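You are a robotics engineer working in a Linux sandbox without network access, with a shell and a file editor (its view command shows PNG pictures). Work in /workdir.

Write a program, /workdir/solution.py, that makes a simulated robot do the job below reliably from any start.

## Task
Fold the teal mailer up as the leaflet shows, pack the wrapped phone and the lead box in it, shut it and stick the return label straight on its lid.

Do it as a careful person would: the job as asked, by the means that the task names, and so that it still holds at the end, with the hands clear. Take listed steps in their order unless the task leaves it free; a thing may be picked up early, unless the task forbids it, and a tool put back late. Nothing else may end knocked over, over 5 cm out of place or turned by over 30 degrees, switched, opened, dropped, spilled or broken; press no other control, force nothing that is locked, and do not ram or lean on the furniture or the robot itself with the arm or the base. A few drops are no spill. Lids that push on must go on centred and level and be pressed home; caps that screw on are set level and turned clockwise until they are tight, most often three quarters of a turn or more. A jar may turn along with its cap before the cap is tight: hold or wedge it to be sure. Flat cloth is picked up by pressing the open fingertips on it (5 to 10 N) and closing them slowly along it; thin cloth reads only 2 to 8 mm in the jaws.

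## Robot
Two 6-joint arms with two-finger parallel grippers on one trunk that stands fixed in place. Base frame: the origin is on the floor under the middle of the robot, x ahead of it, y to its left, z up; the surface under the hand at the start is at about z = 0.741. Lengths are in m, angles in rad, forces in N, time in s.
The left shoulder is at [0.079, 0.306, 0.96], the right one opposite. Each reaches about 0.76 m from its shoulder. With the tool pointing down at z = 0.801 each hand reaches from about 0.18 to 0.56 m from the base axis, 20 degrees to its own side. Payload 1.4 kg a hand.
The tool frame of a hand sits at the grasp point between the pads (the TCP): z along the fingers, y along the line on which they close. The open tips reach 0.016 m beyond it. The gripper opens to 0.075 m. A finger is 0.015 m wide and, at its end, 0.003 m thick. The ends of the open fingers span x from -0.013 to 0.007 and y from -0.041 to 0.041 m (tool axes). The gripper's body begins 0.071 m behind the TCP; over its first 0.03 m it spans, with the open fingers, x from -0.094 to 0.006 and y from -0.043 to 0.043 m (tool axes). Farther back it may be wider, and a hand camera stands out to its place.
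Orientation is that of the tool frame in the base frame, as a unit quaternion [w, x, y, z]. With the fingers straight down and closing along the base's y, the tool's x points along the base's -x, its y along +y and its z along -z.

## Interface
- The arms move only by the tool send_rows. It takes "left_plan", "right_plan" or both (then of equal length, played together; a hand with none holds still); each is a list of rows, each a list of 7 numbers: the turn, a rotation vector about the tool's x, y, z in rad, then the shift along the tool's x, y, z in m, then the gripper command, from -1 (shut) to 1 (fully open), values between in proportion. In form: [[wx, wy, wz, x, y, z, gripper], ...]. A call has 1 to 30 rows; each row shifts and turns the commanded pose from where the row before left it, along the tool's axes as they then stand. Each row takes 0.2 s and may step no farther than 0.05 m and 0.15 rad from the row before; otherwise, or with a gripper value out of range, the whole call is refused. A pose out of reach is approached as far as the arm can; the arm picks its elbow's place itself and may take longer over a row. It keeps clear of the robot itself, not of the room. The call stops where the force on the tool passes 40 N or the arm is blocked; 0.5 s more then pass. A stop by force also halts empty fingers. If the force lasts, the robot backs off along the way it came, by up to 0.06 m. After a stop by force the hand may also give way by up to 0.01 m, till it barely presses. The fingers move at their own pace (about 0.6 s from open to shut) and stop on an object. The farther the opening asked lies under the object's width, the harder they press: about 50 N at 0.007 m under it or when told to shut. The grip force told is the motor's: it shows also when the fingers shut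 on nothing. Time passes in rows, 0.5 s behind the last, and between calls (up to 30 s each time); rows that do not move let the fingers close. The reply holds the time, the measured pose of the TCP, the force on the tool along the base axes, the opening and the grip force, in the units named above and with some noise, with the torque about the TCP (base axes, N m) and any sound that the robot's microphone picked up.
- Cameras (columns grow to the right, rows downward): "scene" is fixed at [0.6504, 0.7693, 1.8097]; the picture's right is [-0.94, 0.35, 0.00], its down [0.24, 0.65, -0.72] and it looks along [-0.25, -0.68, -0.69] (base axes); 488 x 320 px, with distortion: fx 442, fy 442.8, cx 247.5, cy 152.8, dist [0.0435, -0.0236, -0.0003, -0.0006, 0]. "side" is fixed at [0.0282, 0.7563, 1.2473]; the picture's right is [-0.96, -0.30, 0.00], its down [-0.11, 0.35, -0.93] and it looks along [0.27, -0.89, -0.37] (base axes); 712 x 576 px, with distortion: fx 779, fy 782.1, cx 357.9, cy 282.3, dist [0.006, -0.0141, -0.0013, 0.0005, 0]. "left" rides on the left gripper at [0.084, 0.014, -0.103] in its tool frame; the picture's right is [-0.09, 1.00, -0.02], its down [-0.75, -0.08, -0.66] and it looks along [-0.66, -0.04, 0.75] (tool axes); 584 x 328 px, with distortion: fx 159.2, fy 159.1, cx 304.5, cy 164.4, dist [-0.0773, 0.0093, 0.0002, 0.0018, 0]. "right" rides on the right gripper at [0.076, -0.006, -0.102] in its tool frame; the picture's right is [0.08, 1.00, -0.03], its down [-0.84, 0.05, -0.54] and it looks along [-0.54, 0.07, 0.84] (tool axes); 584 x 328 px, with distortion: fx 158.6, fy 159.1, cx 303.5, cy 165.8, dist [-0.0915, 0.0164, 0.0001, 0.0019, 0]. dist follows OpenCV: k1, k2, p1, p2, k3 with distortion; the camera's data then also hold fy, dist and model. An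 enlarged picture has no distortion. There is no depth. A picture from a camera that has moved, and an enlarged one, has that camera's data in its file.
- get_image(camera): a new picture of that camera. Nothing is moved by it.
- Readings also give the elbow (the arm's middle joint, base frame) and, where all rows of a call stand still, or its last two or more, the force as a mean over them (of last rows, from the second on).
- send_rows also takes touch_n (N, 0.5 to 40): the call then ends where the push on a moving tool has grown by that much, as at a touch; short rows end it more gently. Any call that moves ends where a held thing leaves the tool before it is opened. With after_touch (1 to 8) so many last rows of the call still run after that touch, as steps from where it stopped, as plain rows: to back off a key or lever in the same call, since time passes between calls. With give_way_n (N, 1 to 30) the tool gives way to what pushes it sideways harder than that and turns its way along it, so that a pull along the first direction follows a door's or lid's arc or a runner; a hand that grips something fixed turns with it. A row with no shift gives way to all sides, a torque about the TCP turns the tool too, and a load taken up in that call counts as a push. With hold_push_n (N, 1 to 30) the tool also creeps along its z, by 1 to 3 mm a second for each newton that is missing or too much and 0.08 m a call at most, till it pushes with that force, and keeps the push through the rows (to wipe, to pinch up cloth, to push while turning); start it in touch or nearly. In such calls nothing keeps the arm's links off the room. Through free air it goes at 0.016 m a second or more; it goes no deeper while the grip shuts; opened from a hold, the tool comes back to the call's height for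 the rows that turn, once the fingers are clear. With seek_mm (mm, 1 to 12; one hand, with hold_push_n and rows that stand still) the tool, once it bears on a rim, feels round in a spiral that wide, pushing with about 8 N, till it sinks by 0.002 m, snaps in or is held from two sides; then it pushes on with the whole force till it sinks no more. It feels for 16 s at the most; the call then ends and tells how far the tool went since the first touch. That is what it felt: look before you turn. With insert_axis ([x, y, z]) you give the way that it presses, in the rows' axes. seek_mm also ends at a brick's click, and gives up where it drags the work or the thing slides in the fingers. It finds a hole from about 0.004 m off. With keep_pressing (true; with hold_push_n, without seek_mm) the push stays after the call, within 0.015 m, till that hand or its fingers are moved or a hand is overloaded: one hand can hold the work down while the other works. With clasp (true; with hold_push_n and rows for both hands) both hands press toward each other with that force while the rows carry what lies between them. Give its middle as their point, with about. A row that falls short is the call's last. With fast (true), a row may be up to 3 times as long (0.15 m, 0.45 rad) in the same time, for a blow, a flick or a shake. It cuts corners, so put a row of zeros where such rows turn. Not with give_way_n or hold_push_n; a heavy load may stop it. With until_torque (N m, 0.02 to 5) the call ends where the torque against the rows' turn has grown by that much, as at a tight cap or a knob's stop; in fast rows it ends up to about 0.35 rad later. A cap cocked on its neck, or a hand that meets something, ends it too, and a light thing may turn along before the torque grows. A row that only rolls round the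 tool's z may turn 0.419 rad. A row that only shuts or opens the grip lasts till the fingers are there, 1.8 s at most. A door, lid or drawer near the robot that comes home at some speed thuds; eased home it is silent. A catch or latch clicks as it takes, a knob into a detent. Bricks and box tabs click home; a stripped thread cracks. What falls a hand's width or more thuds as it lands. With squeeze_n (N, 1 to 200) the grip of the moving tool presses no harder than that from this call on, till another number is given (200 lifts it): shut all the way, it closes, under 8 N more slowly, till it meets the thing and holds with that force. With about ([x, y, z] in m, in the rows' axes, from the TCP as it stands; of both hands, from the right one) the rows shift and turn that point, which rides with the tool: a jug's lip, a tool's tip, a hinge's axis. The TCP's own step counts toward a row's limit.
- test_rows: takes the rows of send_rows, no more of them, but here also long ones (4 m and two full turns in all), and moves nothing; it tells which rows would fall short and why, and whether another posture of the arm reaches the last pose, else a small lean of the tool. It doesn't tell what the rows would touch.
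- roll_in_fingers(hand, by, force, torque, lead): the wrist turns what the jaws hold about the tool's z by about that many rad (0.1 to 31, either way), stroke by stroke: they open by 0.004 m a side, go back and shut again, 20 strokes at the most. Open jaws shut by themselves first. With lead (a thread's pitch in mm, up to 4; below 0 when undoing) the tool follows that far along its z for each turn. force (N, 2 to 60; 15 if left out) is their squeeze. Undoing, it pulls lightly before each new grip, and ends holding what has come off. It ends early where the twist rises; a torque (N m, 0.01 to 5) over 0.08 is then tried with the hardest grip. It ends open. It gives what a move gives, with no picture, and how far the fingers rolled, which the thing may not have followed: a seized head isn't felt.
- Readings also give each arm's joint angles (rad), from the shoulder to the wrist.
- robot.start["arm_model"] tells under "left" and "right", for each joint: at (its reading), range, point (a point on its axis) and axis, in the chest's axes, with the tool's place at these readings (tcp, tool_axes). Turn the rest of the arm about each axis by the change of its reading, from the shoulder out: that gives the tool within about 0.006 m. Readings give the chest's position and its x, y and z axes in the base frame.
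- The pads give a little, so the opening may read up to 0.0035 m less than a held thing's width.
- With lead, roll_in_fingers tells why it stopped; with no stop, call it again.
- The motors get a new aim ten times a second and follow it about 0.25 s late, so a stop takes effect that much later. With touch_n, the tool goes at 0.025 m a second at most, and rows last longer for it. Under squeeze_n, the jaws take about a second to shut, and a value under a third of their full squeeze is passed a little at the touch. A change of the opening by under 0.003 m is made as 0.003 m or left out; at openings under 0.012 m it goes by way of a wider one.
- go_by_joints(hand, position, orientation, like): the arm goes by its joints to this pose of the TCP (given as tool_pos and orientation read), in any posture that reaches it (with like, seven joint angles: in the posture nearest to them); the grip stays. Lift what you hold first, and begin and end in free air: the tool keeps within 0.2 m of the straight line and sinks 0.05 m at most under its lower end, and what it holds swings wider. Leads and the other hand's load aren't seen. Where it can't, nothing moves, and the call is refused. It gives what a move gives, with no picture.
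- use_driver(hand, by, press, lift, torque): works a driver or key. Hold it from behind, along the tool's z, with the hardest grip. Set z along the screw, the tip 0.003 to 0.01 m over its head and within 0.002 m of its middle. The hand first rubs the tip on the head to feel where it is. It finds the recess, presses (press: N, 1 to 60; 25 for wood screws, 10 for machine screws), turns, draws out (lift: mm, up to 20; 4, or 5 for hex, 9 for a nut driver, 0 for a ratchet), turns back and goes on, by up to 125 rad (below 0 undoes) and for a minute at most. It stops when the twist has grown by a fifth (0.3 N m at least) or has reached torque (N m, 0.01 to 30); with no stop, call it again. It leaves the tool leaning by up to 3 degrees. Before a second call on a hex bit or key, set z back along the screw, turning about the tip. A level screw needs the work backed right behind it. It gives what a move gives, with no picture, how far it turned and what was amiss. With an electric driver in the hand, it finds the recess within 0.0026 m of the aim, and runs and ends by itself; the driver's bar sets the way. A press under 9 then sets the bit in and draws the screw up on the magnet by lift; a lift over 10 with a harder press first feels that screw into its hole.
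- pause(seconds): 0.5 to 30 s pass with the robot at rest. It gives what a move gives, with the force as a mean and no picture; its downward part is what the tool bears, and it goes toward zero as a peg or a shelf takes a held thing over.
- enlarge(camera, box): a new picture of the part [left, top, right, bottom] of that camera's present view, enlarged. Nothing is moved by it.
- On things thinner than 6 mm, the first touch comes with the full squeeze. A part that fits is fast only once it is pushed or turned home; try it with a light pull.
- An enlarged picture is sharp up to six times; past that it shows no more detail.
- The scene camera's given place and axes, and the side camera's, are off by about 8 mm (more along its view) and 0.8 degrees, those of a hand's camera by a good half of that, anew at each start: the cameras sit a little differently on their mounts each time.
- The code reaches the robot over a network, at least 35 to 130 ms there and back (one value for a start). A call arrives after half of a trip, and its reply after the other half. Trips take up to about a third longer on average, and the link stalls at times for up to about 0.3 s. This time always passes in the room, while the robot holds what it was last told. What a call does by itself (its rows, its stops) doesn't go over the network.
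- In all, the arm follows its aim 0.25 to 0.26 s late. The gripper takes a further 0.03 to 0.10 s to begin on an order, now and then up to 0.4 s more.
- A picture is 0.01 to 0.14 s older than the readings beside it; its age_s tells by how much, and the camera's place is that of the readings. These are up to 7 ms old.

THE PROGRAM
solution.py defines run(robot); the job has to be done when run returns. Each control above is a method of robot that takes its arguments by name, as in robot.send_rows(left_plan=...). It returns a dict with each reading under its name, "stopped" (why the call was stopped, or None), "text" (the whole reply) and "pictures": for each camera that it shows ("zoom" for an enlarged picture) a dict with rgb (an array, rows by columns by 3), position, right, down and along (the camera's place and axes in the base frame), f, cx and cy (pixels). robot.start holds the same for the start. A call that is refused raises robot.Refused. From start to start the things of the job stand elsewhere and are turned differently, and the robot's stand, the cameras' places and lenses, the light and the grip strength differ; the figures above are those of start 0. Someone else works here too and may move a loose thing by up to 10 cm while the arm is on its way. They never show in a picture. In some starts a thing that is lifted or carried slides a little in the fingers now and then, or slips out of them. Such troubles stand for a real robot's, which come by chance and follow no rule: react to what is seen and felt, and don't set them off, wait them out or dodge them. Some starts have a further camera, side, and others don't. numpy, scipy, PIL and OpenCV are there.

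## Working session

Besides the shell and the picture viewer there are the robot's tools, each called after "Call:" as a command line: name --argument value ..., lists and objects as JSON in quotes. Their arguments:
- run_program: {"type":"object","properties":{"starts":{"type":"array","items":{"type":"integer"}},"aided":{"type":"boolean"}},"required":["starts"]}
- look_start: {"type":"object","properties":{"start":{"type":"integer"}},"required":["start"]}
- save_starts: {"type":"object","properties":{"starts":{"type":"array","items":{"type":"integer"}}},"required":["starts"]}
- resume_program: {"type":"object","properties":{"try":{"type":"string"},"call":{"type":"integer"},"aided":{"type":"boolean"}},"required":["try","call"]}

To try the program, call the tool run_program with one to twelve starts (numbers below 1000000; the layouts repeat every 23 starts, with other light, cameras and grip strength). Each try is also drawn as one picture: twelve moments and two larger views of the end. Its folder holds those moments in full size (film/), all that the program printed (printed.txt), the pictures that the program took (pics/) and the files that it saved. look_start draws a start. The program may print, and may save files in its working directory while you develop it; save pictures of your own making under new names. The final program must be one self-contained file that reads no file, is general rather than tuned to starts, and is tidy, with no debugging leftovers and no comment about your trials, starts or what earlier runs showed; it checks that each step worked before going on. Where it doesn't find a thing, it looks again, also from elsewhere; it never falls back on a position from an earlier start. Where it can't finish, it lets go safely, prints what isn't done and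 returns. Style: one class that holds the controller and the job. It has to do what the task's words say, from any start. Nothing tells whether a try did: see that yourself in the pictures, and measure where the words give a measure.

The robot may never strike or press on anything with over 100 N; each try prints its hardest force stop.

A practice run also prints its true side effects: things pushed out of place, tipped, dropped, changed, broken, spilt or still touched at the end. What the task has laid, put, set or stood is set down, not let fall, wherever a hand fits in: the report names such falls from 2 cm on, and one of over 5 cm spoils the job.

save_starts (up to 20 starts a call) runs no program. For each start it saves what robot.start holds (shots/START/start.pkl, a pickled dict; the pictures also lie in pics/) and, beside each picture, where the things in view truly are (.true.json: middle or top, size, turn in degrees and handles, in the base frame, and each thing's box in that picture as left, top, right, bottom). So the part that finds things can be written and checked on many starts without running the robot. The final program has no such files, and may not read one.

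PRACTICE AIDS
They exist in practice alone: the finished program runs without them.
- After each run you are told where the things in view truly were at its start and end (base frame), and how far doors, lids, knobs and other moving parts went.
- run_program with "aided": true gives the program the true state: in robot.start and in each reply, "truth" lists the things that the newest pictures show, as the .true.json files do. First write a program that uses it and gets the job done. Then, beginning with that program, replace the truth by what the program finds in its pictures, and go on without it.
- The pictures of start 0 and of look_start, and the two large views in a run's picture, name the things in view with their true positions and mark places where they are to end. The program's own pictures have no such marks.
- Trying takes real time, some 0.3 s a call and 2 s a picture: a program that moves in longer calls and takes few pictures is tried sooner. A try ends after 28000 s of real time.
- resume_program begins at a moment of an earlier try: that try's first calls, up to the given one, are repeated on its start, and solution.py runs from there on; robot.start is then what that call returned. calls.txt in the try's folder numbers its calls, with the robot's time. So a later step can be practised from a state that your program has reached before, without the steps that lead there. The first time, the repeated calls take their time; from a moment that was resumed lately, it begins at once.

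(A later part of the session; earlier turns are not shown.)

Call:
run_program --starts '[236,243,231,252,242,128,115,249]' --aided true

```text
start 236: the program ran to its end; ended at 1074 s after 781 calls; force stops 0; side effects: none; picture: runs/126_start236/film.png
truly, at the start (base frame, m): teal mailer middle [0.282, -0.002, 0.741], turned -67.0 degrees; wrapped phone middle [0.457, 0.21, 0.749], turned -155.0 degrees; teal mailer inside top [0.285, -0.001, 0.742], turned -67.0 degrees; lead box middle [0.293, 0.234, 0.75], turned -77.0 degrees; return label middle [0.497, -0.329, 0.815], turned -93.0 degrees; teal mailer right outer wall middle [0.328, -0.113, 0.741], turned to -0.0 degrees (shut 90.0, open 0.0); teal mailer right wall top middle [0.34, -0.142, 0.741], turned to -0.0 degrees (shut 90.0, open 0.0); teal mailer right inner wall middle [0.352, -0.17, 0.741], turned to -0.0 degrees (shut 90.0, open 0.0); teal mailer right front ear middle [0.249, -0.139, 0.741], turned to -0.0 degrees (shut 90.0, open 0.0); teal mailer left lid wing middle [0.398, 0.16, 0.741], turned to -0.0 degrees (shut 90.0, open 0.0); teal mailer left back ear middle [0.315, 0.134, 0.741], turned to 0.0 degrees (shut 90.0, open 0.0); teal mailer right back ear middle [0.402, -0.074, 0.741], turned to -0.0 degrees (shut 90.0, open 0.0); teal mailer left wall top middle [0.223, 0.137, 0.741], turned to 0.0 degrees (shut 90.0, open 0.0); teal mailer left outer wall middle [0.235, 0.108, 0.741], turned to 0.0 degrees (shut 90.0, open 0.0); teal mailer left inner wall middle [0.211, 0.166, 0.741], turned to 0.0 degrees (shut 90.0, open 0.0); teal mailer front wall middle [0.204, -0.035, 0.741], turned to 0.0 degrees (shut 90.0, open 0.0)
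truly, at the end (base frame, m): teal mailer middle [0.453, 0.065, 0.741], turned -85.0 degrees; wrapped phone middle [0.407, 0.389, 0.748], turned -90.0 degrees; teal mailer inside top [0.457, 0.065, 0.742], turned -85.0 degrees; lead box middle [0.306, 0.389, 0.75], turned -90.0 degrees; return label middle [0.497, -0.329, 0.815], turned -93.0 degrees; teal mailer left wall top middle [0.446, 0.153, 0.799], turned to 89.3 degrees (shut 90.0, open 0.0); teal mailer right wall top middle [0.461, -0.023, 0.799], turned to 89.1 degrees (shut 90.0, open 0.0); teal mailer left lid wing middle [0.502, 0.174, 0.855], turned to -0.7 degrees (shut 90.0, open 0.0); teal mailer left front ear middle [0.414, 0.151, 0.768], turned to 89.5 degrees (shut 90.0, open 0.0); teal mailer right front ear middle [0.429, -0.026, 0.768], turned to 89.5 degrees (shut 90.0, open 0.0); teal mailer right lid wing middle [0.519, -0.034, 0.855], turned to -1.1 degrees (shut 90.0, open 0.0); teal mailer left outer wall middle [0.446, 0.156, 0.77], turned to 89.6 degrees (shut 90.0, open 0.0); teal mailer left inner wall middle [0.446, 0.151, 0.77], turned to 91.1 degrees (shut 90.0, open 0.0); teal mailer right outer wall middle [0.461, -0.026, 0.77], turned to 89.6 degrees (shut 90.0, open 0.0); teal mailer right inner wall middle [0.46, -0.021, 0.77], turned to 91.3 degrees (shut 90.0, open 0.0); teal mailer left back ear middle [0.477, 0.156, 0.768], turned to 89.5 degrees (shut 90.0, open 0.0)
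truly, parts that move: teal mailer right outer wall turns from 90 (shut) to 0 (open) degrees: -0 at the start, -0 to 90.4 on the way, 89.6 at the end; teal mailer right wall top turns from 90 (shut) to 0 (open) degrees: -0 at the start, -0 to 102.3 on the way, 89.1 at the end; teal mailer right inner wall turns from 90 (shut) to 0 (open) degrees: -0 at the start, -0 to 107.9 on the way, 91.3 at the end; teal mailer right front ear turns from 90 (shut) to 0 (open) degrees: -0 at the start, -12.2 to 148.5 on the way, 89.5 at the end; teal mailer left lid wing turns from 90 (shut) to 0 (open) degrees: -0 at the start, -28.4 to 27.7 on the way, -0.7 at the end; teal mailer left back ear turns from 90 (shut) to 0 (open) degrees: 0 at the start, -18.8 to 149.7 on the way, 89.5 at the end; teal mailer right back ear turns from 90 (shut) to 0 (open) degrees: -0 at the start, -8.4 to 151.2 on the way, 89.5 at the end; teal mailer left wall top turns from 90 (shut) to 0 (open) degrees: 0 at the start, 0 to 103.7 on the way, 89.3 at the end

start 243: the program ran to its end; ended at 1342 s after 860 calls; force stops 0; side effects: none; picture: runs/126_start243/film.png
truly, at the start (base frame, m): teal mailer middle [0.369, -0.085, 0.74], turned -91.0 degrees; wrapped phone middle [0.63, 0.156, 0.747], turned -166.0 degrees; teal mailer inside top [0.373, -0.085, 0.741], turned -91.0 degrees; lead box middle [0.42, 0.243, 0.748], turned -94.0 degrees; return label middle [0.586, -0.318, 0.814], turned -114.0 degrees; teal mailer right front ear middle [0.284, -0.197, 0.74], turned to -0.0 degrees (shut 90.0, open 0.0); teal mailer left front ear middle [0.287, 0.029, 0.74], turned to -0.0 degrees (shut 90.0, open 0.0); teal mailer front wall middle [0.284, -0.084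, 0.74], turned to 0.0 degrees (shut 90.0, open 0.0); teal mailer right outer wall middle [0.367, -0.205, 0.74], turned to -0.0 degrees (shut 90.0, open 0.0); teal mailer left wall top middle [0.371, 0.066, 0.74], turned to 0.0 degrees (shut 90.0, open 0.0); teal mailer left inner wall middle [0.371, 0.097, 0.74], turned to 0.0 degrees (shut 90.0, open 0.0); teal mailer right wall top middle [0.367, -0.236, 0.74], turned to 0.0 degrees (shut 90.0, open 0.0); teal mailer left outer wall middle [0.37, 0.035, 0.74], turned to -0.0 degrees (shut 90.0, open 0.0); teal mailer right inner wall middle [0.366, -0.267, 0.74], turned to 0.0 degrees (shut 90.0, open 0.0); teal mailer right back ear middle [0.45, -0.199, 0.74], turned to 0.0 degrees (shut 90.0, open 0.0); teal mailer back wall middle [0.454, -0.086, 0.74], turned to -0.0 degrees (shut 90.0, open 0.0)
truly, at the end (base frame, m): teal mailer middle [0.433, 0.09, 0.74], turned -91.0 degrees; wrapped phone middle [0.439, 0.091, 0.749], turned -91.0 degrees; teal mailer inside top [0.437, 0.09, 0.741], turned -91.0 degrees; lead box middle [0.451, 0.088, 0.767], turned -89.0 degrees; return label middle [0.438, 0.067, 0.797], turned -90.0 degrees; teal mailer left wall top middle [0.434, 0.179, 0.798], turned to 89.5 degrees (shut 90.0, open 0.0); teal mailer right wall top middle [0.432, 0.001, 0.798], turned to 88.8 degrees (shut 90.0, open 0.0); teal mailer left front ear middle [0.402, 0.179, 0.767], turned to 89.5 degrees (shut 90.0, open 0.0); teal mailer right front ear middle [0.401, 0.001, 0.767], turned to 89.5 degrees (shut 90.0, open 0.0); teal mailer left outer wall middle [0.434, 0.181, 0.769], turned to 89.6 degrees (shut 90.0, open 0.0); teal mailer left lid wing middle [0.434, 0.172, 0.774], turned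 to 89.8 degrees (shut 90.0, open 0.0); teal mailer left inner wall middle [0.434, 0.176, 0.769], turned to 90.5 degrees (shut 90.0, open 0.0); teal mailer right outer wall middle [0.432, -0.001, 0.769], turned to 89.6 degrees (shut 90.0, open 0.0); teal mailer right lid wing middle [0.432, 0.008, 0.774], turned to 92.5 degrees (shut 90.0, open 0.0); teal mailer right inner wall middle [0.432, 0.004, 0.769], turned to 91.1 degrees (shut 90.0, open 0.0); teal mailer left back ear middle [0.465, 0.178, 0.767], turned to 89.5 degrees (shut 90.0, open 0.0)
truly, parts that move: teal mailer right front ear turns from 90 (shut) to 0 (open) degrees: -0 at the start, -12.3 to 152.2 on the way, 89.5 at the end; teal mailer left front ear turns from 90 (shut) to 0 (open) degrees: -0 at the start, -12.3 to 153.8 on the way, 89.5 at the end; teal mailer front wall turns from 90 (shut) to 0 (open) degrees: 0 at the start, 0 to 143.8 on the way, 89.4 at the end; teal mailer right outer wall turns from 90 (shut) to 0 (open) degrees: -0 at the start, -0 to 90.4 on the way, 89.6 at the end; teal mailer left wall top turns from 90 (shut) to 0 (open) degrees: 0 at the start, 0 to 101.4 on the way, 89.5 at the end; teal mailer left inner wall turns from 90 (shut) to 0 (open) degrees: 0 at the start, 0 to 107.7 on the way, 90.5 at the end; teal mailer right wall top turns from 90 (shut) to 0 (open) degrees: 0 at the start, 0 to 103.6 on the way, 88.8 at the end; teal mailer left outer wall turns from 90 (shut) to 0 (open) degrees: -0 at the start, -0 to 90.4 on the way, 89.6 at the end

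start 231: the program ran to its end; ended at 1243 s after 781 calls; force stops 0; side effects: none; picture: runs/126_start231/film.png
truly, at the start (base frame, m): teal mailer middle [0.42, -0.058, 0.734], turned -49.0 degrees; wrapped phone middle [0.592, 0.211, 0.743], turned -107.0 degrees; teal mailer inside top [0.423, -0.055, 0.735], turned -49.0 degrees; lead box middle [0.364, 0.282, 0.744], turned 158.0 degrees; return label middle [0.577, -0.269, 0.808], turned -122.0 degrees; teal mailer front wall middle [0.356, -0.113, 0.734], turned to -0.0 degrees (shut 90.0, open 0.0); teal mailer left front ear middle [0.283, -0.027, 0.734], turned to 0.0 degrees (shut 90.0, open 0.0); teal mailer left outer wall middle [0.342, 0.033, 0.734], turned to 0.0 degrees (shut 90.0, open 0.0); teal mailer right front ear middle [0.431, -0.198, 0.734], turned to -0.0 degrees (shut 90.0, open 0.0); teal mailer left wall top middle [0.321, 0.057, 0.734], turned to -0.0 degrees (shut 90.0, open 0.0); teal mailer left inner wall middle [0.301, 0.08, 0.734], turned to -0.0 degrees (shut 90.0, open 0.0); teal mailer right outer wall middle [0.499, -0.148, 0.734], turned to -0.0 degrees (shut 90.0, open 0.0); teal mailer back wall middle [0.485, -0.002, 0.734], turned to -0.0 degrees (shut 90.0, open 0.0); teal mailer left back ear middle [0.409, 0.082, 0.734], turned to 0.0 degrees (shut 90.0, open 0.0); teal mailer right wall top middle [0.519, -0.172, 0.734], turned to -0.0 degrees (shut 90.0, open 0.0); teal mailer right inner wall middle [0.54, -0.195, 0.734], turned to -0.0 degrees (shut 90.0, open 0.0)
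truly, at the end (base frame, m): teal mailer middle [0.428, 0.113, 0.734], turned -90.0 degrees; wrapped phone middle [0.437, 0.115, 0.743], turned -91.0 degrees; teal mailer inside top [0.432, 0.113, 0.735], turned -90.0 degrees; lead box middle [0.429, 0.115, 0.763], turned 88.0 degrees; return label middle [0.43, 0.092, 0.791], turned -89.0 degrees; teal mailer left wall top middle [0.427, 0.202, 0.792], turned to 89.0 degrees (shut 90.0, open 0.0); teal mailer right wall top middle [0.428, 0.024, 0.792], turned to 88.7 degrees (shut 90.0, open 0.0); teal mailer left front ear middle [0.396, 0.202, 0.762], turned to 89.5 degrees (shut 90.0, open 0.0); teal mailer right front ear middle [0.396, 0.024, 0.762], turned to 89.5 degrees (shut 90.0, open 0.0); teal mailer left outer wall middle [0.427, 0.204, 0.763], turned to 89.6 degrees (shut 90.0, open 0.0); teal mailer left lid wing middle [0.427, 0.195, 0.768], turned to 91.5 degrees (shut 90.0, open 0.0); teal mailer left inner wall middle [0.427, 0.199, 0.764], turned to 90.9 degrees (shut 90.0, open 0.0); teal mailer right outer wall middle [0.428, 0.022, 0.763], turned to 89.6 degrees (shut 90.0, open 0.0); teal mailer right lid wing middle [0.428, 0.031, 0.768], turned to 91.0 degrees (shut 90.0, open 0.0); teal mailer right inner wall middle [0.428, 0.027, 0.764], turned to 91.3 degrees (shut 90.0, open 0.0); teal mailer left back ear middle [0.458, 0.202, 0.761], turned to 89.5 degrees (shut 90.0, open 0.0)
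truly, parts that move: teal mailer front wall turns from 90 (shut) to 0 (open) degrees: -0 at the start, -0 to 146.8 on the way, 89.4 at the end; teal mailer left front ear turns from 90 (shut) to 0 (open) degrees: 0 at the start, -20.8 to 151.5 on the way, 89.5 at the end; teal mailer left outer wall turns from 90 (shut) to 0 (open) degrees: 0 at the start, 0 to 90.6 on the way, 89.6 at the end; teal mailer right front ear turns from 90 (shut) to 0 (open) degrees: -0 at the start, -20.8 to 149.9 on the way, 89.5 at the end; teal mailer left wall top turns from 90 (shut) to 0 (open) degrees: -0 at the start, -0 to 103 on the way, 89 at the end; teal mailer left inner wall turns from 90 (shut) to 0 (open) degrees: -0 at the start, -0 to 107.2 on the way, 90.9 at the end; teal mailer right outer wall turns from 90 (shut) to 0 (open) degrees: -0 at the start, -0 to 90.4 on the way, 89.6 at the end; teal mailer back wall turns from 90 (shut) to 0 (open) degrees: -0 at the start, -0 to 148.7 on the way, 90.7 at the end

start 252: the program ran to its end; ended at 1415 s after 950 calls; force stops 0; side effects: none; picture: runs/126_start252/film.png
truly, at the start (base frame, m): teal mailer middle [0.314, -0.139, 0.733], turned -79.0 degrees; wrapped phone middle [0.531, 0.098, 0.741], turned -61.0 degrees; teal mailer inside top [0.318, -0.138, 0.734], turned -79.0 degrees; lead box middle [0.305, 0.135, 0.742], turned -44.0 degrees; return label middle [0.489, -0.388, 0.807], turned -98.0 degrees; teal mailer left inner wall middle [0.278, 0.04, 0.733], turned to 0.0 degrees (shut 90.0, open 0.0); teal mailer left wall top middle [0.284, 0.01, 0.733], turned to 0.0 degrees (shut 90.0, open 0.0); teal mailer left outer wall middle [0.291, -0.021, 0.733], turned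 to -0.0 degrees (shut 90.0, open 0.0); teal mailer left front ear middle [0.21, -0.044, 0.733], turned to -0.0 degrees (shut 90.0, open 0.0); teal mailer left back ear middle [0.374, -0.011, 0.733], turned to 0.0 degrees (shut 90.0, open 0.0); teal mailer right outer wall middle [0.338, -0.256, 0.733], turned to -0.0 degrees (shut 90.0, open 0.0); teal mailer right wall top middle [0.344, -0.287, 0.733], turned to 0.0 degrees (shut 90.0, open 0.0); teal mailer right front ear middle [0.255, -0.266, 0.733], turned to -0.0 degrees (shut 90.0, open 0.0); teal mailer right inner wall middle [0.35, -0.317, 0.733], turned to 0.0 degrees (shut 90.0, open 0.0); teal mailer right back ear middle [0.418, -0.233, 0.733], turned to 0.0 degrees (shut 90.0, open 0.0); teal mailer front wall middle [0.231, -0.155, 0.733], turned to 0.0 degrees (shut 90.0, open 0.0)
truly, at the end (base frame, m): teal mailer middle [0.426, 0.073, 0.733], turned -92.0 degrees; wrapped phone middle [0.433, 0.073, 0.742], turned -95.0 degrees; teal mailer inside top [0.43, 0.073, 0.734], turned -92.0 degrees; lead box middle [0.446, 0.071, 0.761], turned -93.0 degrees; return label middle [0.428, 0.058, 0.79], turned -91.0 degrees; teal mailer right wall top middle [0.424, -0.016, 0.791], turned to 89.3 degrees (shut 90.0, open 0.0); teal mailer left wall top middle [0.429, 0.162, 0.791], turned to 89.7 degrees (shut 90.0, open 0.0); teal mailer left front ear middle [0.397, 0.163, 0.761], turned to 89.5 degrees (shut 90.0, open 0.0); teal mailer right front ear middle [0.392, -0.015, 0.761], turned to 89.5 degrees (shut 90.0, open 0.0); teal mailer right outer wall middle [0.424, -0.018, 0.762], turned to 89.6 degrees (shut 90.0, open 0.0); teal mailer left outer wall middle [0.429, 0.164, 0.762], turned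 to 89.6 degrees (shut 90.0, open 0.0); teal mailer left lid wing middle [0.428, 0.155, 0.767], turned to 90.7 degrees (shut 90.0, open 0.0); teal mailer right lid wing middle [0.424, -0.008, 0.767], turned to 92.1 degrees (shut 90.0, open 0.0); teal mailer right inner wall middle [0.424, -0.013, 0.763], turned to 90.6 degrees (shut 90.0, open 0.0); teal mailer left inner wall middle [0.429, 0.159, 0.763], turned to 90.2 degrees (shut 90.0, open 0.0); teal mailer right back ear middle [0.455, -0.016, 0.76], turned to 89.5 degrees (shut 90.0, open 0.0)
truly, parts that move: teal mailer left inner wall turns from 90 (shut) to 0 (open) degrees: 0 at the start, 0 to 107.1 on the way, 90.2 at the end; teal mailer left wall top turns from 90 (shut) to 0 (open) degrees: 0 at the start, 0 to 101.3 on the way, 89.7 at the end; teal mailer left outer wall turns from 90 (shut) to 0 (open) degrees: -0 at the start, -0 to 90.5 on the way, 89.6 at the end; teal mailer left front ear turns from 90 (shut) to 0 (open) degrees: -0 at the start, -13.8 to 157.7 on the way, 89.5 at the end; teal mailer left back ear turns from 90 (shut) to 0 (open) degrees: 0 at the start, -23 to 152.7 on the way, 89.5 at the end; teal mailer right outer wall turns from 90 (shut) to 0 (open) degrees: -0 at the start, -0 to 90.4 on the way, 89.6 at the end; teal mailer right wall top turns from 90 (shut) to 0 (open) degrees: 0 at the start, 0 to 103.1 on the way, 89.3 at the end; teal mailer right front ear turns from 90 (shut) to 0 (open) degrees: -0 at the start, -13.8 to 150.6 on the way, 89.5 at the end

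start 242: the program ran to its end; ended at 1316 s after 907 calls; force stops 0; side effects: none; picture: runs/126_start242/film.png
truly, at the start (base frame, m): teal mailer middle [0.407, -0.17, 0.747], turned -101.0 degrees; wrapped phone middle [0.289, 0.092, 0.755], turned 88.0 degrees; teal mailer inside top [0.411, -0.171, 0.748], turned -101.0 degrees; lead box middle [0.562, 0.126, 0.756], turned -24.0 degrees; return label middle [0.534, -0.435, 0.821], turned -103.0 degrees; teal mailer right front ear middle [0.304, -0.265, 0.747], turned to -0.0 degrees (shut 90.0, open 0.0); teal mailer front wall middle [0.324, -0.154, 0.747], turned to 0.0 degrees (shut 90.0, open 0.0); teal mailer right outer wall middle [0.385, -0.288, 0.747], turned to -0.0 degrees (shut 90.0, open 0.0); teal mailer right wall top middle [0.379, -0.319, 0.747], turned to 0.0 degrees (shut 90.0, open 0.0); teal mailer right inner wall middle [0.373, -0.349, 0.747], turned to 0.0 degrees (shut 90.0, open 0.0); teal mailer right back ear middle [0.468, -0.297, 0.747], turned to 0.0 degrees (shut 90.0, open 0.0); teal mailer back wall middle [0.491, -0.186, 0.747], turned to -0.0 degrees (shut 90.0, open 0.0); teal mailer left front ear middle [0.347, -0.043, 0.747], turned to -0.0 degrees (shut 90.0, open 0.0); teal mailer left outer wall middle [0.43, -0.052, 0.747], turned to -0.0 degrees (shut 90.0, open 0.0); teal mailer left wall top middle [0.436, -0.022, 0.747], turned to 0.0 degrees (shut 90.0, open 0.0); teal mailer left back ear middle [0.511, -0.075, 0.747], turned to 0.0 degrees (shut 90.0, open 0.0)
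truly, at the end (base frame, m): teal mailer middle [0.437, 0.068, 0.747], turned -94.0 degrees; wrapped phone middle [0.442, 0.074, 0.757], turned 87.0 degrees; teal mailer inside top [0.441, 0.068, 0.748], turned -94.0 degrees; lead box middle [0.439, 0.076, 0.775], turned -93.0 degrees; return label middle [0.44, 0.049, 0.805], turned -93.0 degrees; teal mailer left wall top middle [0.443, 0.156, 0.805], turned to 88.1 degrees (shut 90.0, open 0.0); teal mailer right wall top middle [0.432, -0.021, 0.805], turned to 88.4 degrees (shut 90.0, open 0.0); teal mailer left front ear middle [0.411, 0.158, 0.775], turned to 89.5 degrees (shut 90.0, open 0.0); teal mailer right front ear middle [0.4, -0.019, 0.775], turned to 89.5 degrees (shut 90.0, open 0.0); teal mailer left outer wall middle [0.443, 0.159, 0.776], turned to 89.6 degrees (shut 90.0, open 0.0); teal mailer left lid wing middle [0.442, 0.151, 0.781], turned to 88.5 degrees (shut 90.0, open 0.0); teal mailer left inner wall middle [0.443, 0.154, 0.777], turned to 91.7 degrees (shut 90.0, open 0.0); teal mailer right outer wall middle [0.432, -0.023, 0.776], turned to 89.6 degrees (shut 90.0, open 0.0); teal mailer right lid wing middle [0.432, -0.015, 0.781], turned to 89.1 degrees (shut 90.0, open 0.0); teal mailer right inner wall middle [0.432, -0.018, 0.777], turned to 91.7 degrees (shut 90.0, open 0.0); teal mailer left back ear middle [0.474, 0.154, 0.774], turned to 89.5 degrees (shut 90.0, open 0.0)
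truly, parts that move: teal mailer right front ear turns from 90 (shut) to 0 (open) degrees: -0 at the start, -13.7 to 150.5 on the way, 89.5 at the end; teal mailer front wall turns from 90 (shut) to 0 (open) degrees: 0 at the start, 0 to 144.5 on the way, 89.4 at the end; teal mailer right outer wall turns from 90 (shut) to 0 (open) degrees: -0 at the start, -0 to 90.4 on the way, 89.6 at the end; teal mailer right wall top turns from 90 (shut) to 0 (open) degrees: 0 at the start, 0 to 103.1 on the way, 88.4 at the end; teal mailer right inner wall turns from 90 (shut) to 0 (open) degrees: 0 at the start, 0 to 109.6 on the way, 91.7 at the end; teal mailer right back ear turns from 90 (shut) to 0 (open) degrees: 0 at the start, -9.3 to 148 on the way, 89.5 at the end; teal mailer back wall turns from 90 (shut) to 0 (open) degrees: -0 at the start, -0 to 150.9 on the way, 90.7 at the end; teal mailer left front ear turns from 90 (shut) to 0 (open) degrees: -0 at the start, -13.7 to 156 on the way, 89.5 at the end

start 128: the program ran to its end; ended at 1220 s after 763 calls; force stops 1, the hardest at 40 N; side effects: none; picture: runs/126_start128/film.png
truly, at the start (base frame, m): teal mailer middle [0.369, -0.085, 0.74], turned -91.0 degrees; wrapped phone middle [0.63, 0.156, 0.747], turned -166.0 degrees; teal mailer inside top [0.373, -0.085, 0.741], turned -91.0 degrees; lead box middle [0.42, 0.243, 0.748], turned -94.0 degrees; return label middle [0.586, -0.318, 0.814], turned -114.0 degrees; teal mailer left inner wall middle [0.371, 0.097, 0.74], turned to 0.0 degrees (shut 90.0, open 0.0); teal mailer left wall top middle [0.371, 0.066, 0.74], turned to 0.0 degrees (shut 90.0, open 0.0); teal mailer left front ear middle [0.287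, 0.029, 0.74], turned to -0.0 degrees (shut 90.0, open 0.0); teal mailer left outer wall middle [0.37, 0.035, 0.74], turned to -0.0 degrees (shut 90.0, open 0.0); teal mailer left back ear middle [0.453, 0.027, 0.74], turned to 0.0 degrees (shut 90.0, open 0.0); teal mailer front wall middle [0.284, -0.084, 0.74], turned to 0.0 degrees (shut 90.0, open 0.0); green wide plug middle [0.412, -0.484, 0.743], turned -176.0 degrees; green small plug middle [0.447, -0.534, 0.743], turned -166.0 degrees; teal mailer left lid wing middle [0.54, 0.017, 0.74], turned to 0.0 degrees (shut 90.0, open 0.0); teal mailer back wall middle [0.454, -0.086, 0.74], turned to -0.0 degrees (shut 90.0, open 0.0); teal mailer right inner wall middle [0.366, -0.267, 0.74], turned to 0.0 degrees (shut 90.0, open 0.0)
truly, at the end (base frame, m): teal mailer middle [0.444, 0.081, 0.74], turned -95.0 degrees; wrapped phone middle [0.454, 0.086, 0.749], turned -95.0 degrees; teal mailer inside top [0.448, 0.081, 0.741], turned -95.0 degrees; lead box middle [0.453, 0.082, 0.767], turned -95.0 degrees; return label middle [0.443, 0.062, 0.797], turned -95.0 degrees; teal mailer left wall top middle [0.451, 0.17, 0.798], turned to 89.9 degrees (shut 90.0, open 0.0); teal mailer right wall top middle [0.437, -0.007, 0.798], turned to 88.1 degrees (shut 90.0, open 0.0); teal mailer left front ear middle [0.42, 0.172, 0.767], turned to 89.5 degrees (shut 90.0, open 0.0); teal mailer right front ear middle [0.405, -0.005, 0.767], turned to 89.5 degrees (shut 90.0, open 0.0); teal mailer left outer wall middle [0.451, 0.172, 0.769], turned to 89.6 degrees (shut 90.0, open 0.0); teal mailer left lid wing middle [0.45, 0.164, 0.774], turned to 89.2 degrees (shut 90.0, open 0.0); teal mailer right outer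 wall middle [0.437, -0.009, 0.769], turned to 89.6 degrees (shut 90.0, open 0.0); teal mailer left inner wall middle [0.451, 0.167, 0.769], turned to 90.0 degrees (shut 90.0, open 0.0); teal mailer right lid wing middle [0.437, 0.0, 0.774], turned to 92.3 degrees (shut 90.0, open 0.0); teal mailer right inner wall middle [0.437, -0.005, 0.769], turned to 91.9 degrees (shut 90.0, open 0.0); teal mailer left back ear middle [0.482, 0.167, 0.767], turned to 89.5 degrees (shut 90.0, open 0.0)
truly, parts that move: teal mailer left inner wall turns from 90 (shut) to 0 (open) degrees: 0 at the start, 0 to 107.5 on the way, 90 at the end; teal mailer left wall top turns from 90 (shut) to 0 (open) degrees: 0 at the start, 0 to 101.2 on the way, 89.9 at the end; teal mailer left front ear turns from 90 (shut) to 0 (open) degrees: -0 at the start, -20.6 to 151.7 on the way, 89.5 at the end; teal mailer left outer wall turns from 90 (shut) to 0 (open) degrees: -0 at the start, -0 to 90.4 on the way, 89.6 at the end; teal mailer left back ear turns from 90 (shut) to 0 (open) degrees: 0 at the start, -19.1 to 150.8 on the way, 89.5 at the end; teal mailer front wall turns from 90 (shut) to 0 (open) degrees: 0 at the start, 0 to 146.8 on the way, 89.4 at the end; teal mailer left lid wing turns from 90 (shut) to 0 (open) degrees: 0 at the start, -26.7 to 155.3 on the way, 89.2 at the end; teal mailer back wall turns from 90 (shut) to 0 (open) degrees: -0 at the start, -0 to 151 on the way, 90.9 at the end

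start 115: the program ran to its end; ended at 1338 s after 896 calls; force stops 0; side effects: none; picture: runs/126_start115/film.png
truly, at the start (base frame, m): teal mailer middle [0.268, -0.105, 0.742], turned -62.0 degrees; wrapped phone middle [0.499, 0.028, 0.751], turned -93.0 degrees; teal mailer inside top [0.271, -0.104, 0.743], turned -62.0 degrees; lead box middle [0.38, 0.076, 0.752], turned -162.0 degrees; return label middle [0.363, -0.404, 0.816], turned -117.0 degrees; teal mailer right wall top middle [0.338, -0.239, 0.742], turned to -0.0 degrees (shut 90.0, open 0.0); teal mailer right outer wall middle [0.323, -0.212, 0.742], turned to -0.0 degrees (shut 90.0, open 0.0); teal mailer right inner wall middle [0.352, -0.267, 0.742], turned to -0.0 degrees (shut 90.0, open 0.0); teal mailer right front ear middle [0.246, -0.244, 0.742], turned to -0.0 degrees (shut 90.0, open 0.0); teal mailer right back ear middle [0.394, -0.167, 0.742], turned to -0.0 degrees (shut 90.0, open 0.0); teal mailer front wall middle [0.193, -0.145, 0.742], turned to -0.0 degrees (shut 90.0, open 0.0); label feeder middle [0.396, -0.421, 0.778], turned -117.0 degrees; teal mailer back wall middle [0.343, -0.066, 0.742], turned to -0.0 degrees (shut 90.0, open 0.0); teal mailer right lid wing middle [0.467, -0.118, 0.742], turned to 0.0 degrees (shut 90.0, open 0.0); teal mailer lid middle [0.417, -0.027, 0.742], turned to -0.0 degrees (shut 90.0, open 0.0); green wide plug middle [0.26, -0.506, 0.745], turned 130.0 degrees
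truly, at the end (base frame, m): teal mailer middle [0.432, 0.076, 0.742], turned -93.0 degrees; wrapped phone middle [0.443, 0.069, 0.751], turned -92.0 degrees; teal mailer inside top [0.436, 0.075, 0.743], turned -93.0 degrees; lead box middle [0.452, 0.071, 0.769], turned -92.0 degrees; return label middle [0.435, 0.052, 0.799], turned -92.0 degrees; teal mailer right wall top middle [0.428, -0.013, 0.8], turned to 89.0 degrees (shut 90.0, open 0.0); teal mailer left wall top middle [0.437, 0.164, 0.8], turned to 88.5 degrees (shut 90.0, open 0.0); teal mailer left front ear middle [0.405, 0.166, 0.77], turned to 89.5 degrees (shut 90.0, open 0.0); teal mailer right front ear middle [0.397, -0.011, 0.77], turned to 89.5 degrees (shut 90.0, open 0.0); teal mailer left outer wall middle [0.437, 0.167, 0.771], turned to 89.6 degrees (shut 90.0, open 0.0); teal mailer right outer wall middle [0.428, -0.015, 0.771], turned to 89.6 degrees (shut 90.0, open 0.0); teal mailer right lid wing middle [0.428, -0.007, 0.776], turned to 90.5 degrees (shut 90.0, open 0.0); teal mailer left lid wing middle [0.436, 0.158, 0.776], turned to 91.2 degrees (shut 90.0, open 0.0); teal mailer left inner wall middle [0.436, 0.162, 0.772], turned to 91.4 degrees (shut 90.0, open 0.0); teal mailer right inner wall middle [0.428, -0.01, 0.771], turned to 90.9 degrees (shut 90.0, open 0.0); teal mailer right back ear middle [0.459, -0.014, 0.769], turned to 89.5 degrees (shut 90.0, open 0.0)
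truly, parts that move: teal mailer right wall top turns from 90 (shut) to 0 (open) degrees: -0 at the start, -0 to 102.8 on the way, 89 at the end; teal mailer right outer wall turns from 90 (shut) to 0 (open) degrees: -0 at the start, -0 to 90.4 on the way, 89.6 at the end; teal mailer right inner wall turns from 90 (shut) to 0 (open) degrees: -0 at the start, -0 to 106.9 on the way, 90.9 at the end; teal mailer right front ear turns from 90 (shut) to 0 (open) degrees: -0 at the start, -18.4 to 151.9 on the way, 89.5 at the end; teal mailer right back ear turns from 90 (shut) to 0 (open) degrees: -0 at the start, -7.6 to 152 on the way, 89.5 at the end; teal mailer front wall turns from 90 (shut) to 0 (open) degrees: -0 at the start, -0 to 146 on the way, 89.4 at the end; teal mailer back wall turns from 90 (shut) to 0 (open) degrees: -0 at the start, -0 to 147.3 on the way, 90.7 at the end; teal mailer right lid wing turns from 90 (shut) to 0 (open) degrees: 0 at the start, -4.3 to 158.2 on the way, 90.5 at the end

start 249: the program ran to its end; ended at 574 s after 350 calls; force stops 0; side effects: none; picture: runs/126_start249/film.png
truly, at the start (base frame, m): teal mailer middle [0.451, -0.035, 0.749], turned -102.0 degrees; wrapped phone middle [0.607, 0.134, 0.757], turned -123.0 degrees; teal mailer inside top [0.455, -0.035, 0.75], turned -102.0 degrees; lead box middle [0.342, 0.175, 0.757], turned -96.0 degrees; return label middle [0.564, -0.318, 0.823], turned -109.0 degrees; teal mailer left front ear middle [0.392, 0.093, 0.749], turned to -0.0 degrees (shut 90.0, open 0.0); teal mailer front wall middle [0.368, -0.017, 0.749], turned to 0.0 degrees (shut 90.0, open 0.0); teal mailer right front ear middle [0.346, -0.128, 0.749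], turned to -0.0 degrees (shut 90.0, open 0.0); teal mailer left outer wall middle [0.475, 0.083, 0.749], turned to -0.0 degrees (shut 90.0, open 0.0); teal mailer left wall top middle [0.482, 0.113, 0.749], turned to -0.0 degrees (shut 90.0, open 0.0); teal mailer left inner wall middle [0.488, 0.144, 0.749], turned to -0.0 degrees (shut 90.0, open 0.0); teal mailer right wall top middle [0.42, -0.183, 0.749], turned to -0.0 degrees (shut 90.0, open 0.0); teal mailer right inner wall middle [0.413, -0.213, 0.749], turned to -0.0 degrees (shut 90.0, open 0.0); teal mailer right outer wall middle [0.426, -0.152, 0.749], turned to -0.0 degrees (shut 90.0, open 0.0); teal mailer left back ear middle [0.556, 0.059, 0.749], turned to -0.0 degrees (shut 90.0, open 0.0); teal mailer right back ear middle [0.509, -0.162, 0.749], turned to 0.0 degrees (shut 90.0, open 0.0)
truly, at the end (base frame, m): teal mailer middle [0.439, 0.075, 0.749], turned -94.0 degrees; wrapped phone middle [0.478, 0.401, 0.756], turned -90.0 degrees; teal mailer inside top [0.443, 0.075, 0.75], turned -94.0 degrees; lead box middle [0.383, 0.398, 0.757], turned -90.0 degrees; return label middle [0.564, -0.318, 0.823], turned -109.0 degrees; teal mailer left front ear middle [0.363, 0.193, 0.749], turned to 0.2 degrees (shut 90.0, open 0.0); teal mailer left inner wall middle [0.45, 0.257, 0.75], turned to -0.0 degrees (shut 90.0, open 0.0); teal mailer right inner wall middle [0.427, -0.107, 0.749], turned to -0.0 degrees (shut 90.0, open 0.0); teal mailer right front ear middle [0.349, -0.033, 0.749], turned to 0.0 degrees (shut 90.0, open 0.0); teal mailer left wall top middle [0.448, 0.226, 0.749], turned to 0.1 degrees (shut 90.0, open 0.0); teal mailer right wall top middle [0.429, -0.076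, 0.749], turned to 0.1 degrees (shut 90.0, open 0.0); teal mailer left outer wall middle [0.446, 0.195, 0.749], turned to 0.5 degrees (shut 90.0, open 0.0); teal mailer right outer wall middle [0.431, -0.045, 0.749], turned to 0.0 degrees (shut 90.0, open 0.0); teal mailer left lid wing middle [0.541, 0.172, 0.856], turned to 15.6 degrees (shut 90.0, open 0.0); teal mailer right lid wing middle [0.534, -0.036, 0.854], turned to 0.3 degrees (shut 90.0, open 0.0); teal mailer left back ear middle [0.516, 0.183, 0.772], turned to -8.8 degrees (shut 90.0, open 0.0)
truly, parts that move: teal mailer left front ear turns from 90 (shut) to 0 (open) degrees: -0 at the start, -0 to 0.2 on the way, 0.2 at the end; teal mailer front wall turns from 90 (shut) to 0 (open) degrees: 0 at the start, 0 to 1.8 on the way, -0 at the end; teal mailer right front ear turns from 90 (shut) to 0 (open) degrees: -0 at the start, -0 to -0 on the way, 0 at the end; teal mailer left outer wall turns from 90 (shut) to 0 (open) degrees: -0 at the start, -0 to 0.5 on the way, 0.5 at the end; teal mailer left wall top turns from 90 (shut) to 0 (open) degrees: -0 at the start, -0 to 0.1 on the way, 0.1 at the end; teal mailer left inner wall turns from 90 (shut) to 0 (open) degrees: -0 at the start, -0 to -0 on the way, -0 at the end; teal mailer right wall top turns from 90 (shut) to 0 (open) degrees: -0 at the start, -0 to 0.1 on the way, 0.1 at the end; teal mailer right inner wall turns from 90 (shut) to 0 (open) degrees: -0 at the start, -0 to -0 on the way, -0 at the end
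```

```bash
cd /workdir; ls runs | tail -12; for s in 236 249 128; do echo "=== $s"; grep -n "FAILED\|STOP\|DISTURBED\|MISREAD\|TRIAL\|nudg\|room\|hanging\|Unfin\|not done" runs/126_start$s/out.txt | cut -c1-220; done
```

```text
123_start251
123_start252
124_start41
125_start41
126_start115
126_start128
126_start231
126_start236
126_start242
126_start243
126_start249
126_start252
=== 236
18:[167 t207 c10] == checkpoint make_room call 167
89:  !! call 443 t700 ['left_plan'] STOP stopped in row 4 (left hand): the held thing left the tool
113:  !! call 518 t788 ['right_plan'] STOP stopped in row 4 (right hand): the held thing left the tool
177:[780 t1072 c37] FAILED Unfinished('the right wall top would not stay folded') [('<genexpr>', 2172), ('attempt', 1920), ('fold_sides', 1967), ('insist', 1933)]
=== 249
16:[167 t207 c10] == checkpoint make_room call 167
48:[349 t572 c19] FAILED Unfinished('the back wall would not stay folded') [('<genexpr>', 2172), ('attempt', 1920), ('fold_back_wall', 1955), ('insist', 1933)]
=== 128
15:[144 t191 c8] == checkpoint make_room call 144
75:  !! call 400 t673 ['left_plan'] STOP stopped in row 4 (left hand): the held thing left the tool
81:  !! call 412 t683 ['left_plan'] STOP stopped in row 4 (left hand): the held thing left the tool
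105:  !! call 487 t774 ['right_plan'] STOP stopped in row 4 (right hand): the held thing left the tool
119:[539 t843 c25] room 6
120:  !! call 546 t854 ['left_plan'] STOP stopped in row 4 (left hand): the force on the tool passed its limit at 40 N (the readings are from after the stop)
121:[546 t854 c25] DISTURBED a hand met something
125:[559 t869 c26] room -inf
134:[588 t911 c28] room 12
172:[731 t1144 c38] hanging 20 0.92 [-3.  3.] 0.7 gap 0.2 label (18,4,89) 2 tilt 28 [0.809, 0.849] lid (3,-2,56) 91.5
```

```bash
cd /workdir; wc -l src/*.py; tail -60 runs/126_start236/out.txt | cut -c1-220
```

```text
   321 src/a_head.py
   309 src/b_ctl.py
    18 src/build.py
   308 src/c_see.py
   215 src/d_things.py
   114 src/dev.py
   600 src/e_fold.py
   148 src/f_label.py
    15 src/final.py
   127 src/g_job.py
  2064 src/lib.py
   109 src/off.py
     7 src/rep.py
    11 src/tfind.py
    14 src/tlook.py
    13 src/tmp0.py
    36 src/x_exp.py
  4429 total
[542 t807 c25] down r (90.6,-19.8,-1.2) miss (-0,-18,-19) rot 4 F (-2,-1,24) gap 5.8 
[556 t825 c27] look 447 0.54 [447.  70.] -89.5 err [2. 1.] 0.5 tilt 0 fw=85 bw=87 rwt=80(88) riw=100(92)
[558 t828 c27] look 230 0.56 [448.  70.] -89.3 err [3. 1.] 0.7 tilt 0 fw=85(89) bw=87(89) rwt=80(88)
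[558 t828 c27] watch 0
[560 t831 c27] look 203 0.49 [448.  70.] -89.4 err [3. 1.] 0.6 tilt 0 fw=85(89) bw=87(89) rwt=80(88) riw=100(92)
[560 t831 c27] watch 0
[568 t839 c27] set 9.0 l (90.2,4.0,5.6) miss (1,-2,-3) rot 0 F (0,1,2) gap 20.0 fw=89 bw=89 lfe=90 lbe=90 low=90 lwt=89 liw=91 rwt=88 riw=92
[572 t846 c27] held l (90.5,3.7,4.8) miss (2,-2,-0) rot 0 F (-0,-4,17) gap 6.0 fw=89 bw=89 lfe=90 lbe=90 low=90 lwt=89 liw=91 rfe=90 riw=92
[573 t846 c28] look 221 0.54 [448.  71.] -89.5 err [3. 1.] 0.5 tilt 0 fw=87(89) bw=87(89) riw=100(92)
[582 t856 c28]  (1,-2,0) yaw -1 tilt 0 fw=89 rwt=88 riw=92
[582 t856 c28] down r (89.7,-7.4,17.3) miss (-1,-5,-1) rot 1 F (-1,-2,16) gap 6.2 
[590 t862 c28]  (1,-2,0) yaw -1 tilt 0 fw=89 rwt=88 riw=92
[590 t862 c28] down r (89.4,-9.4,15.1) miss (-2,-7,-3) rot 2 F (-1,-2,21) gap 6.2 
[598 t868 c28]  (1,-2,0) yaw -1 tilt 0 fw=89 rwt=88 riw=92
[598 t868 c28] down r (91.4,-14.0,7.2) miss (0,-12,-11) rot 3 F (-1,-2,25) gap 5.9 
[612 t886 c29] look 475 0.58 [448.  68.] -87.9 err [ 2. -0.] 0.1 tilt 0 fw=87 bw=87 rwt=80(88) riw=100(92)
[614 t890 c29] look 231 0.56 [449.  68.] -87.8 err [ 3. -0.] 0.2 tilt 0 fw=87(89) bw=87(89) rwt=80(88)
[614 t890 c29] watch 1
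[616 t892 c30] look 215 0.52 [449.  68.] -87.9 err [ 3. -0.] 0.1 tilt 0 fw=87(89) bw=87(89) rwt=80(88) riw=100(92)
[616 t892 c30] watch 1
[624 t901 c30] set 9.0 l (90.0,3.8,6.6) miss (1,-2,-2) rot 1 F (-1,1,-2) gap 20.2 fw=89 bw=89 lfe=90 lbe=90 low=90 lwt=89 liw=91 rwt=88 riw=92
[628 t908 c30] held l (89.7,3.4,4.4) miss (1,-3,-1) rot 0 F (1,-0,13) gap 5.9 fw=89 bw=89 lfe=90 lbe=90 low=90 lwt=89 liw=91 rwt=88 riw=92
[629 t908 c30] look 219 0.53 [449.  69.] -87.9 err [3. 0.] 0.1 tilt 0 fw=87(89) bw=87(89) rwt=80(88) riw=100(92)
[638 t917 c30]  (0,-3,0) yaw -0 tilt 0 fw=89 rwt=88 riw=92
[638 t917 c30] down r (88.9,-7.5,10.0) miss (-2,-6,-8) rot 1 F (-3,1,10) gap 6.6 
[646 t923 c30]  (0,-3,0) yaw -0 tilt 0 fw=89 rwt=88 riw=92
[646 t923 c30] down r (89.6,-9.4,6.8) miss (-1,-7,-11) rot 2 F (-2,2,15) gap 6.2 
[654 t930 c30]  (0,-3,0) yaw -0 tilt 0 fw=89 rwt=88 riw=92
[654 t930 c30] down r (89.7,-12.8,2.4) miss (-1,-11,-16) rot 3 F (-2,-0,23) gap 5.9 
[668 t948 c32] look 442 0.54 [449.  68.] -87.7 err [1. 1.] 0.3 tilt 0 fw=87 bw=87 rwt=80(88) riw=100(92)
[670 t951 c32] look 245 0.59 [449.  69.] -87.3 err [1. 2.] 0.7 tilt 0 fw=87(89) bw=87(89) rwt=80(88)
[670 t951 c32] watch 1
[672 t954 c32] look 213 0.52 [449.  69.] -87.5 err [1. 2.] 0.5 tilt 0 fw=87(89) bw=87(89) rwt=80(88) riw=100(92)
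[672 t954 c32] watch 0
[680 t963 c32] set 9.0 l (88.1,8.9,10.8) miss (-1,3,2) rot 0 F (1,-0,-2) gap 20.5 fw=89 bw=89 lfe=90 lbe=90 low=90 lwt=89 liw=91 rwt=88 riw=92
[684 t970 c32] held l (88.2,7.4,5.0) miss (-1,1,-0) rot 0 F (1,-2,13) gap 5.9 fw=89 bw=89 lfe=90 lbe=90 low=90 lwt=89 liw=91 row=90 riw=92
[685 t970 c33] look 217 0.53 [449.  70.] -87.3 err [1. 2.] 0.7 tilt 0 fw=87(89) bw=87(89) riw=100(92)
[694 t979 c33]  (2,-1,0) yaw -1 tilt 0 fw=89 rwt=88 riw=92
[694 t979 c33] down r (90.7,-8.8,16.9) miss (-0,-7,-1) rot 1 F (-0,-2,16) gap 6.2 
[702 t985 c33]  (2,-1,0) yaw 0 tilt 0 fw=89 rwt=88 riw=92
[702 t985 c33] down r (91.6,-12.4,13.0) miss (1,-10,-5) rot 2 F (-2,-1,20) gap 6.2 
[710 t992 c33]  (2,-1,0) yaw 0 tilt 0 fw=89 rwt=88 riw=92
[710 t992 c33] down r (91.7,-16.1,5.8) miss (1,-14,-12) rot 3 F (-0,-2,24) gap 5.9 
[724 t1010 c34] look 451 0.55 [451.  64.] -87.1 err [1. 0.] -0.1 tilt 0 fw=87 bw=87 rwt=80(88) riw=100(92)
[726 t1013 c34] look 234 0.57 [451.  65.] -86.9 err [1. 1.] 0.1 tilt 0 fw=87(89) bw=87(89) rwt=80(88)
[726 t1013 c34] watch 1
[728 t1016 c35] look 204 0.49 [451.  65.] -87.0 err [1. 1.] 0.0 tilt 0 fw=87(89) bw=87(89) rwt=80(88) riw=100(92)
[728 t1016 c35] watch 1
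[736 t1024 c35] set 9.0 l (89.6,6.1,8.0) miss (1,0,-1) rot 0 F (-0,-0,-2) gap 20.1 fw=89 bw=89 lfe=90 lbe=90 low=90 lwt=89 liw=91 rwt=88 riw=92
[740 t1032 c35] held l (90.5,4.1,4.9) miss (2,-2,-0) rot 1 F (0,-3,16) gap 6.0 fw=89 bw=90 lfe=90 lbe=90 low=90 lwt=89 liw=91 rwt=88 riw=92
[741 t1032 c35] look 212 0.51 [451.  67.] -86.8 err [1. 2.] 0.2 tilt 0 fw=87(89) bw=87(90) rwt=80(88) riw=100(92)
[750 t1042 c35]  (2,-1,0) yaw -0 tilt 0 fw=89 rwt=89 riw=92
[750 t1042 c35] down r (89.9,-7.0,20.0) miss (-1,-5,2) rot 1 F (-1,-2,19) gap 6.0 
[758 t1047 c35]  (2,-1,0) yaw -0 tilt 0 fw=89 rwt=89 riw=92
[758 t1047 c35] down r (90.2,-9.3,17.3) miss (-1,-7,-1) rot 1 F (0,-3,23) gap 6.0 
[766 t1054 c35]  (2,-1,0) yaw -0 tilt 0 fw=90 rwt=89 riw=91
[766 t1054 c35] down r (92.2,-14.5,8.9) miss (1,-12,-9) rot 2 F (-3,1,26) gap 6.0 
[780 t1072 c37] look 449 0.54 [451.  65.] -85.3 err [1. 1.] -0.3 tilt 0 fw=87 bw=87 rwt=80(89) riw=100(91)
[780 t1072 c37] FAILED Unfinished('the right wall top would not stay folded') [('<genexpr>', 2172), ('attempt', 1920), ('fold_sides', 1967), ('insist', 1933)]
[781 t1074 c37] == checkpoint fail call 781
```

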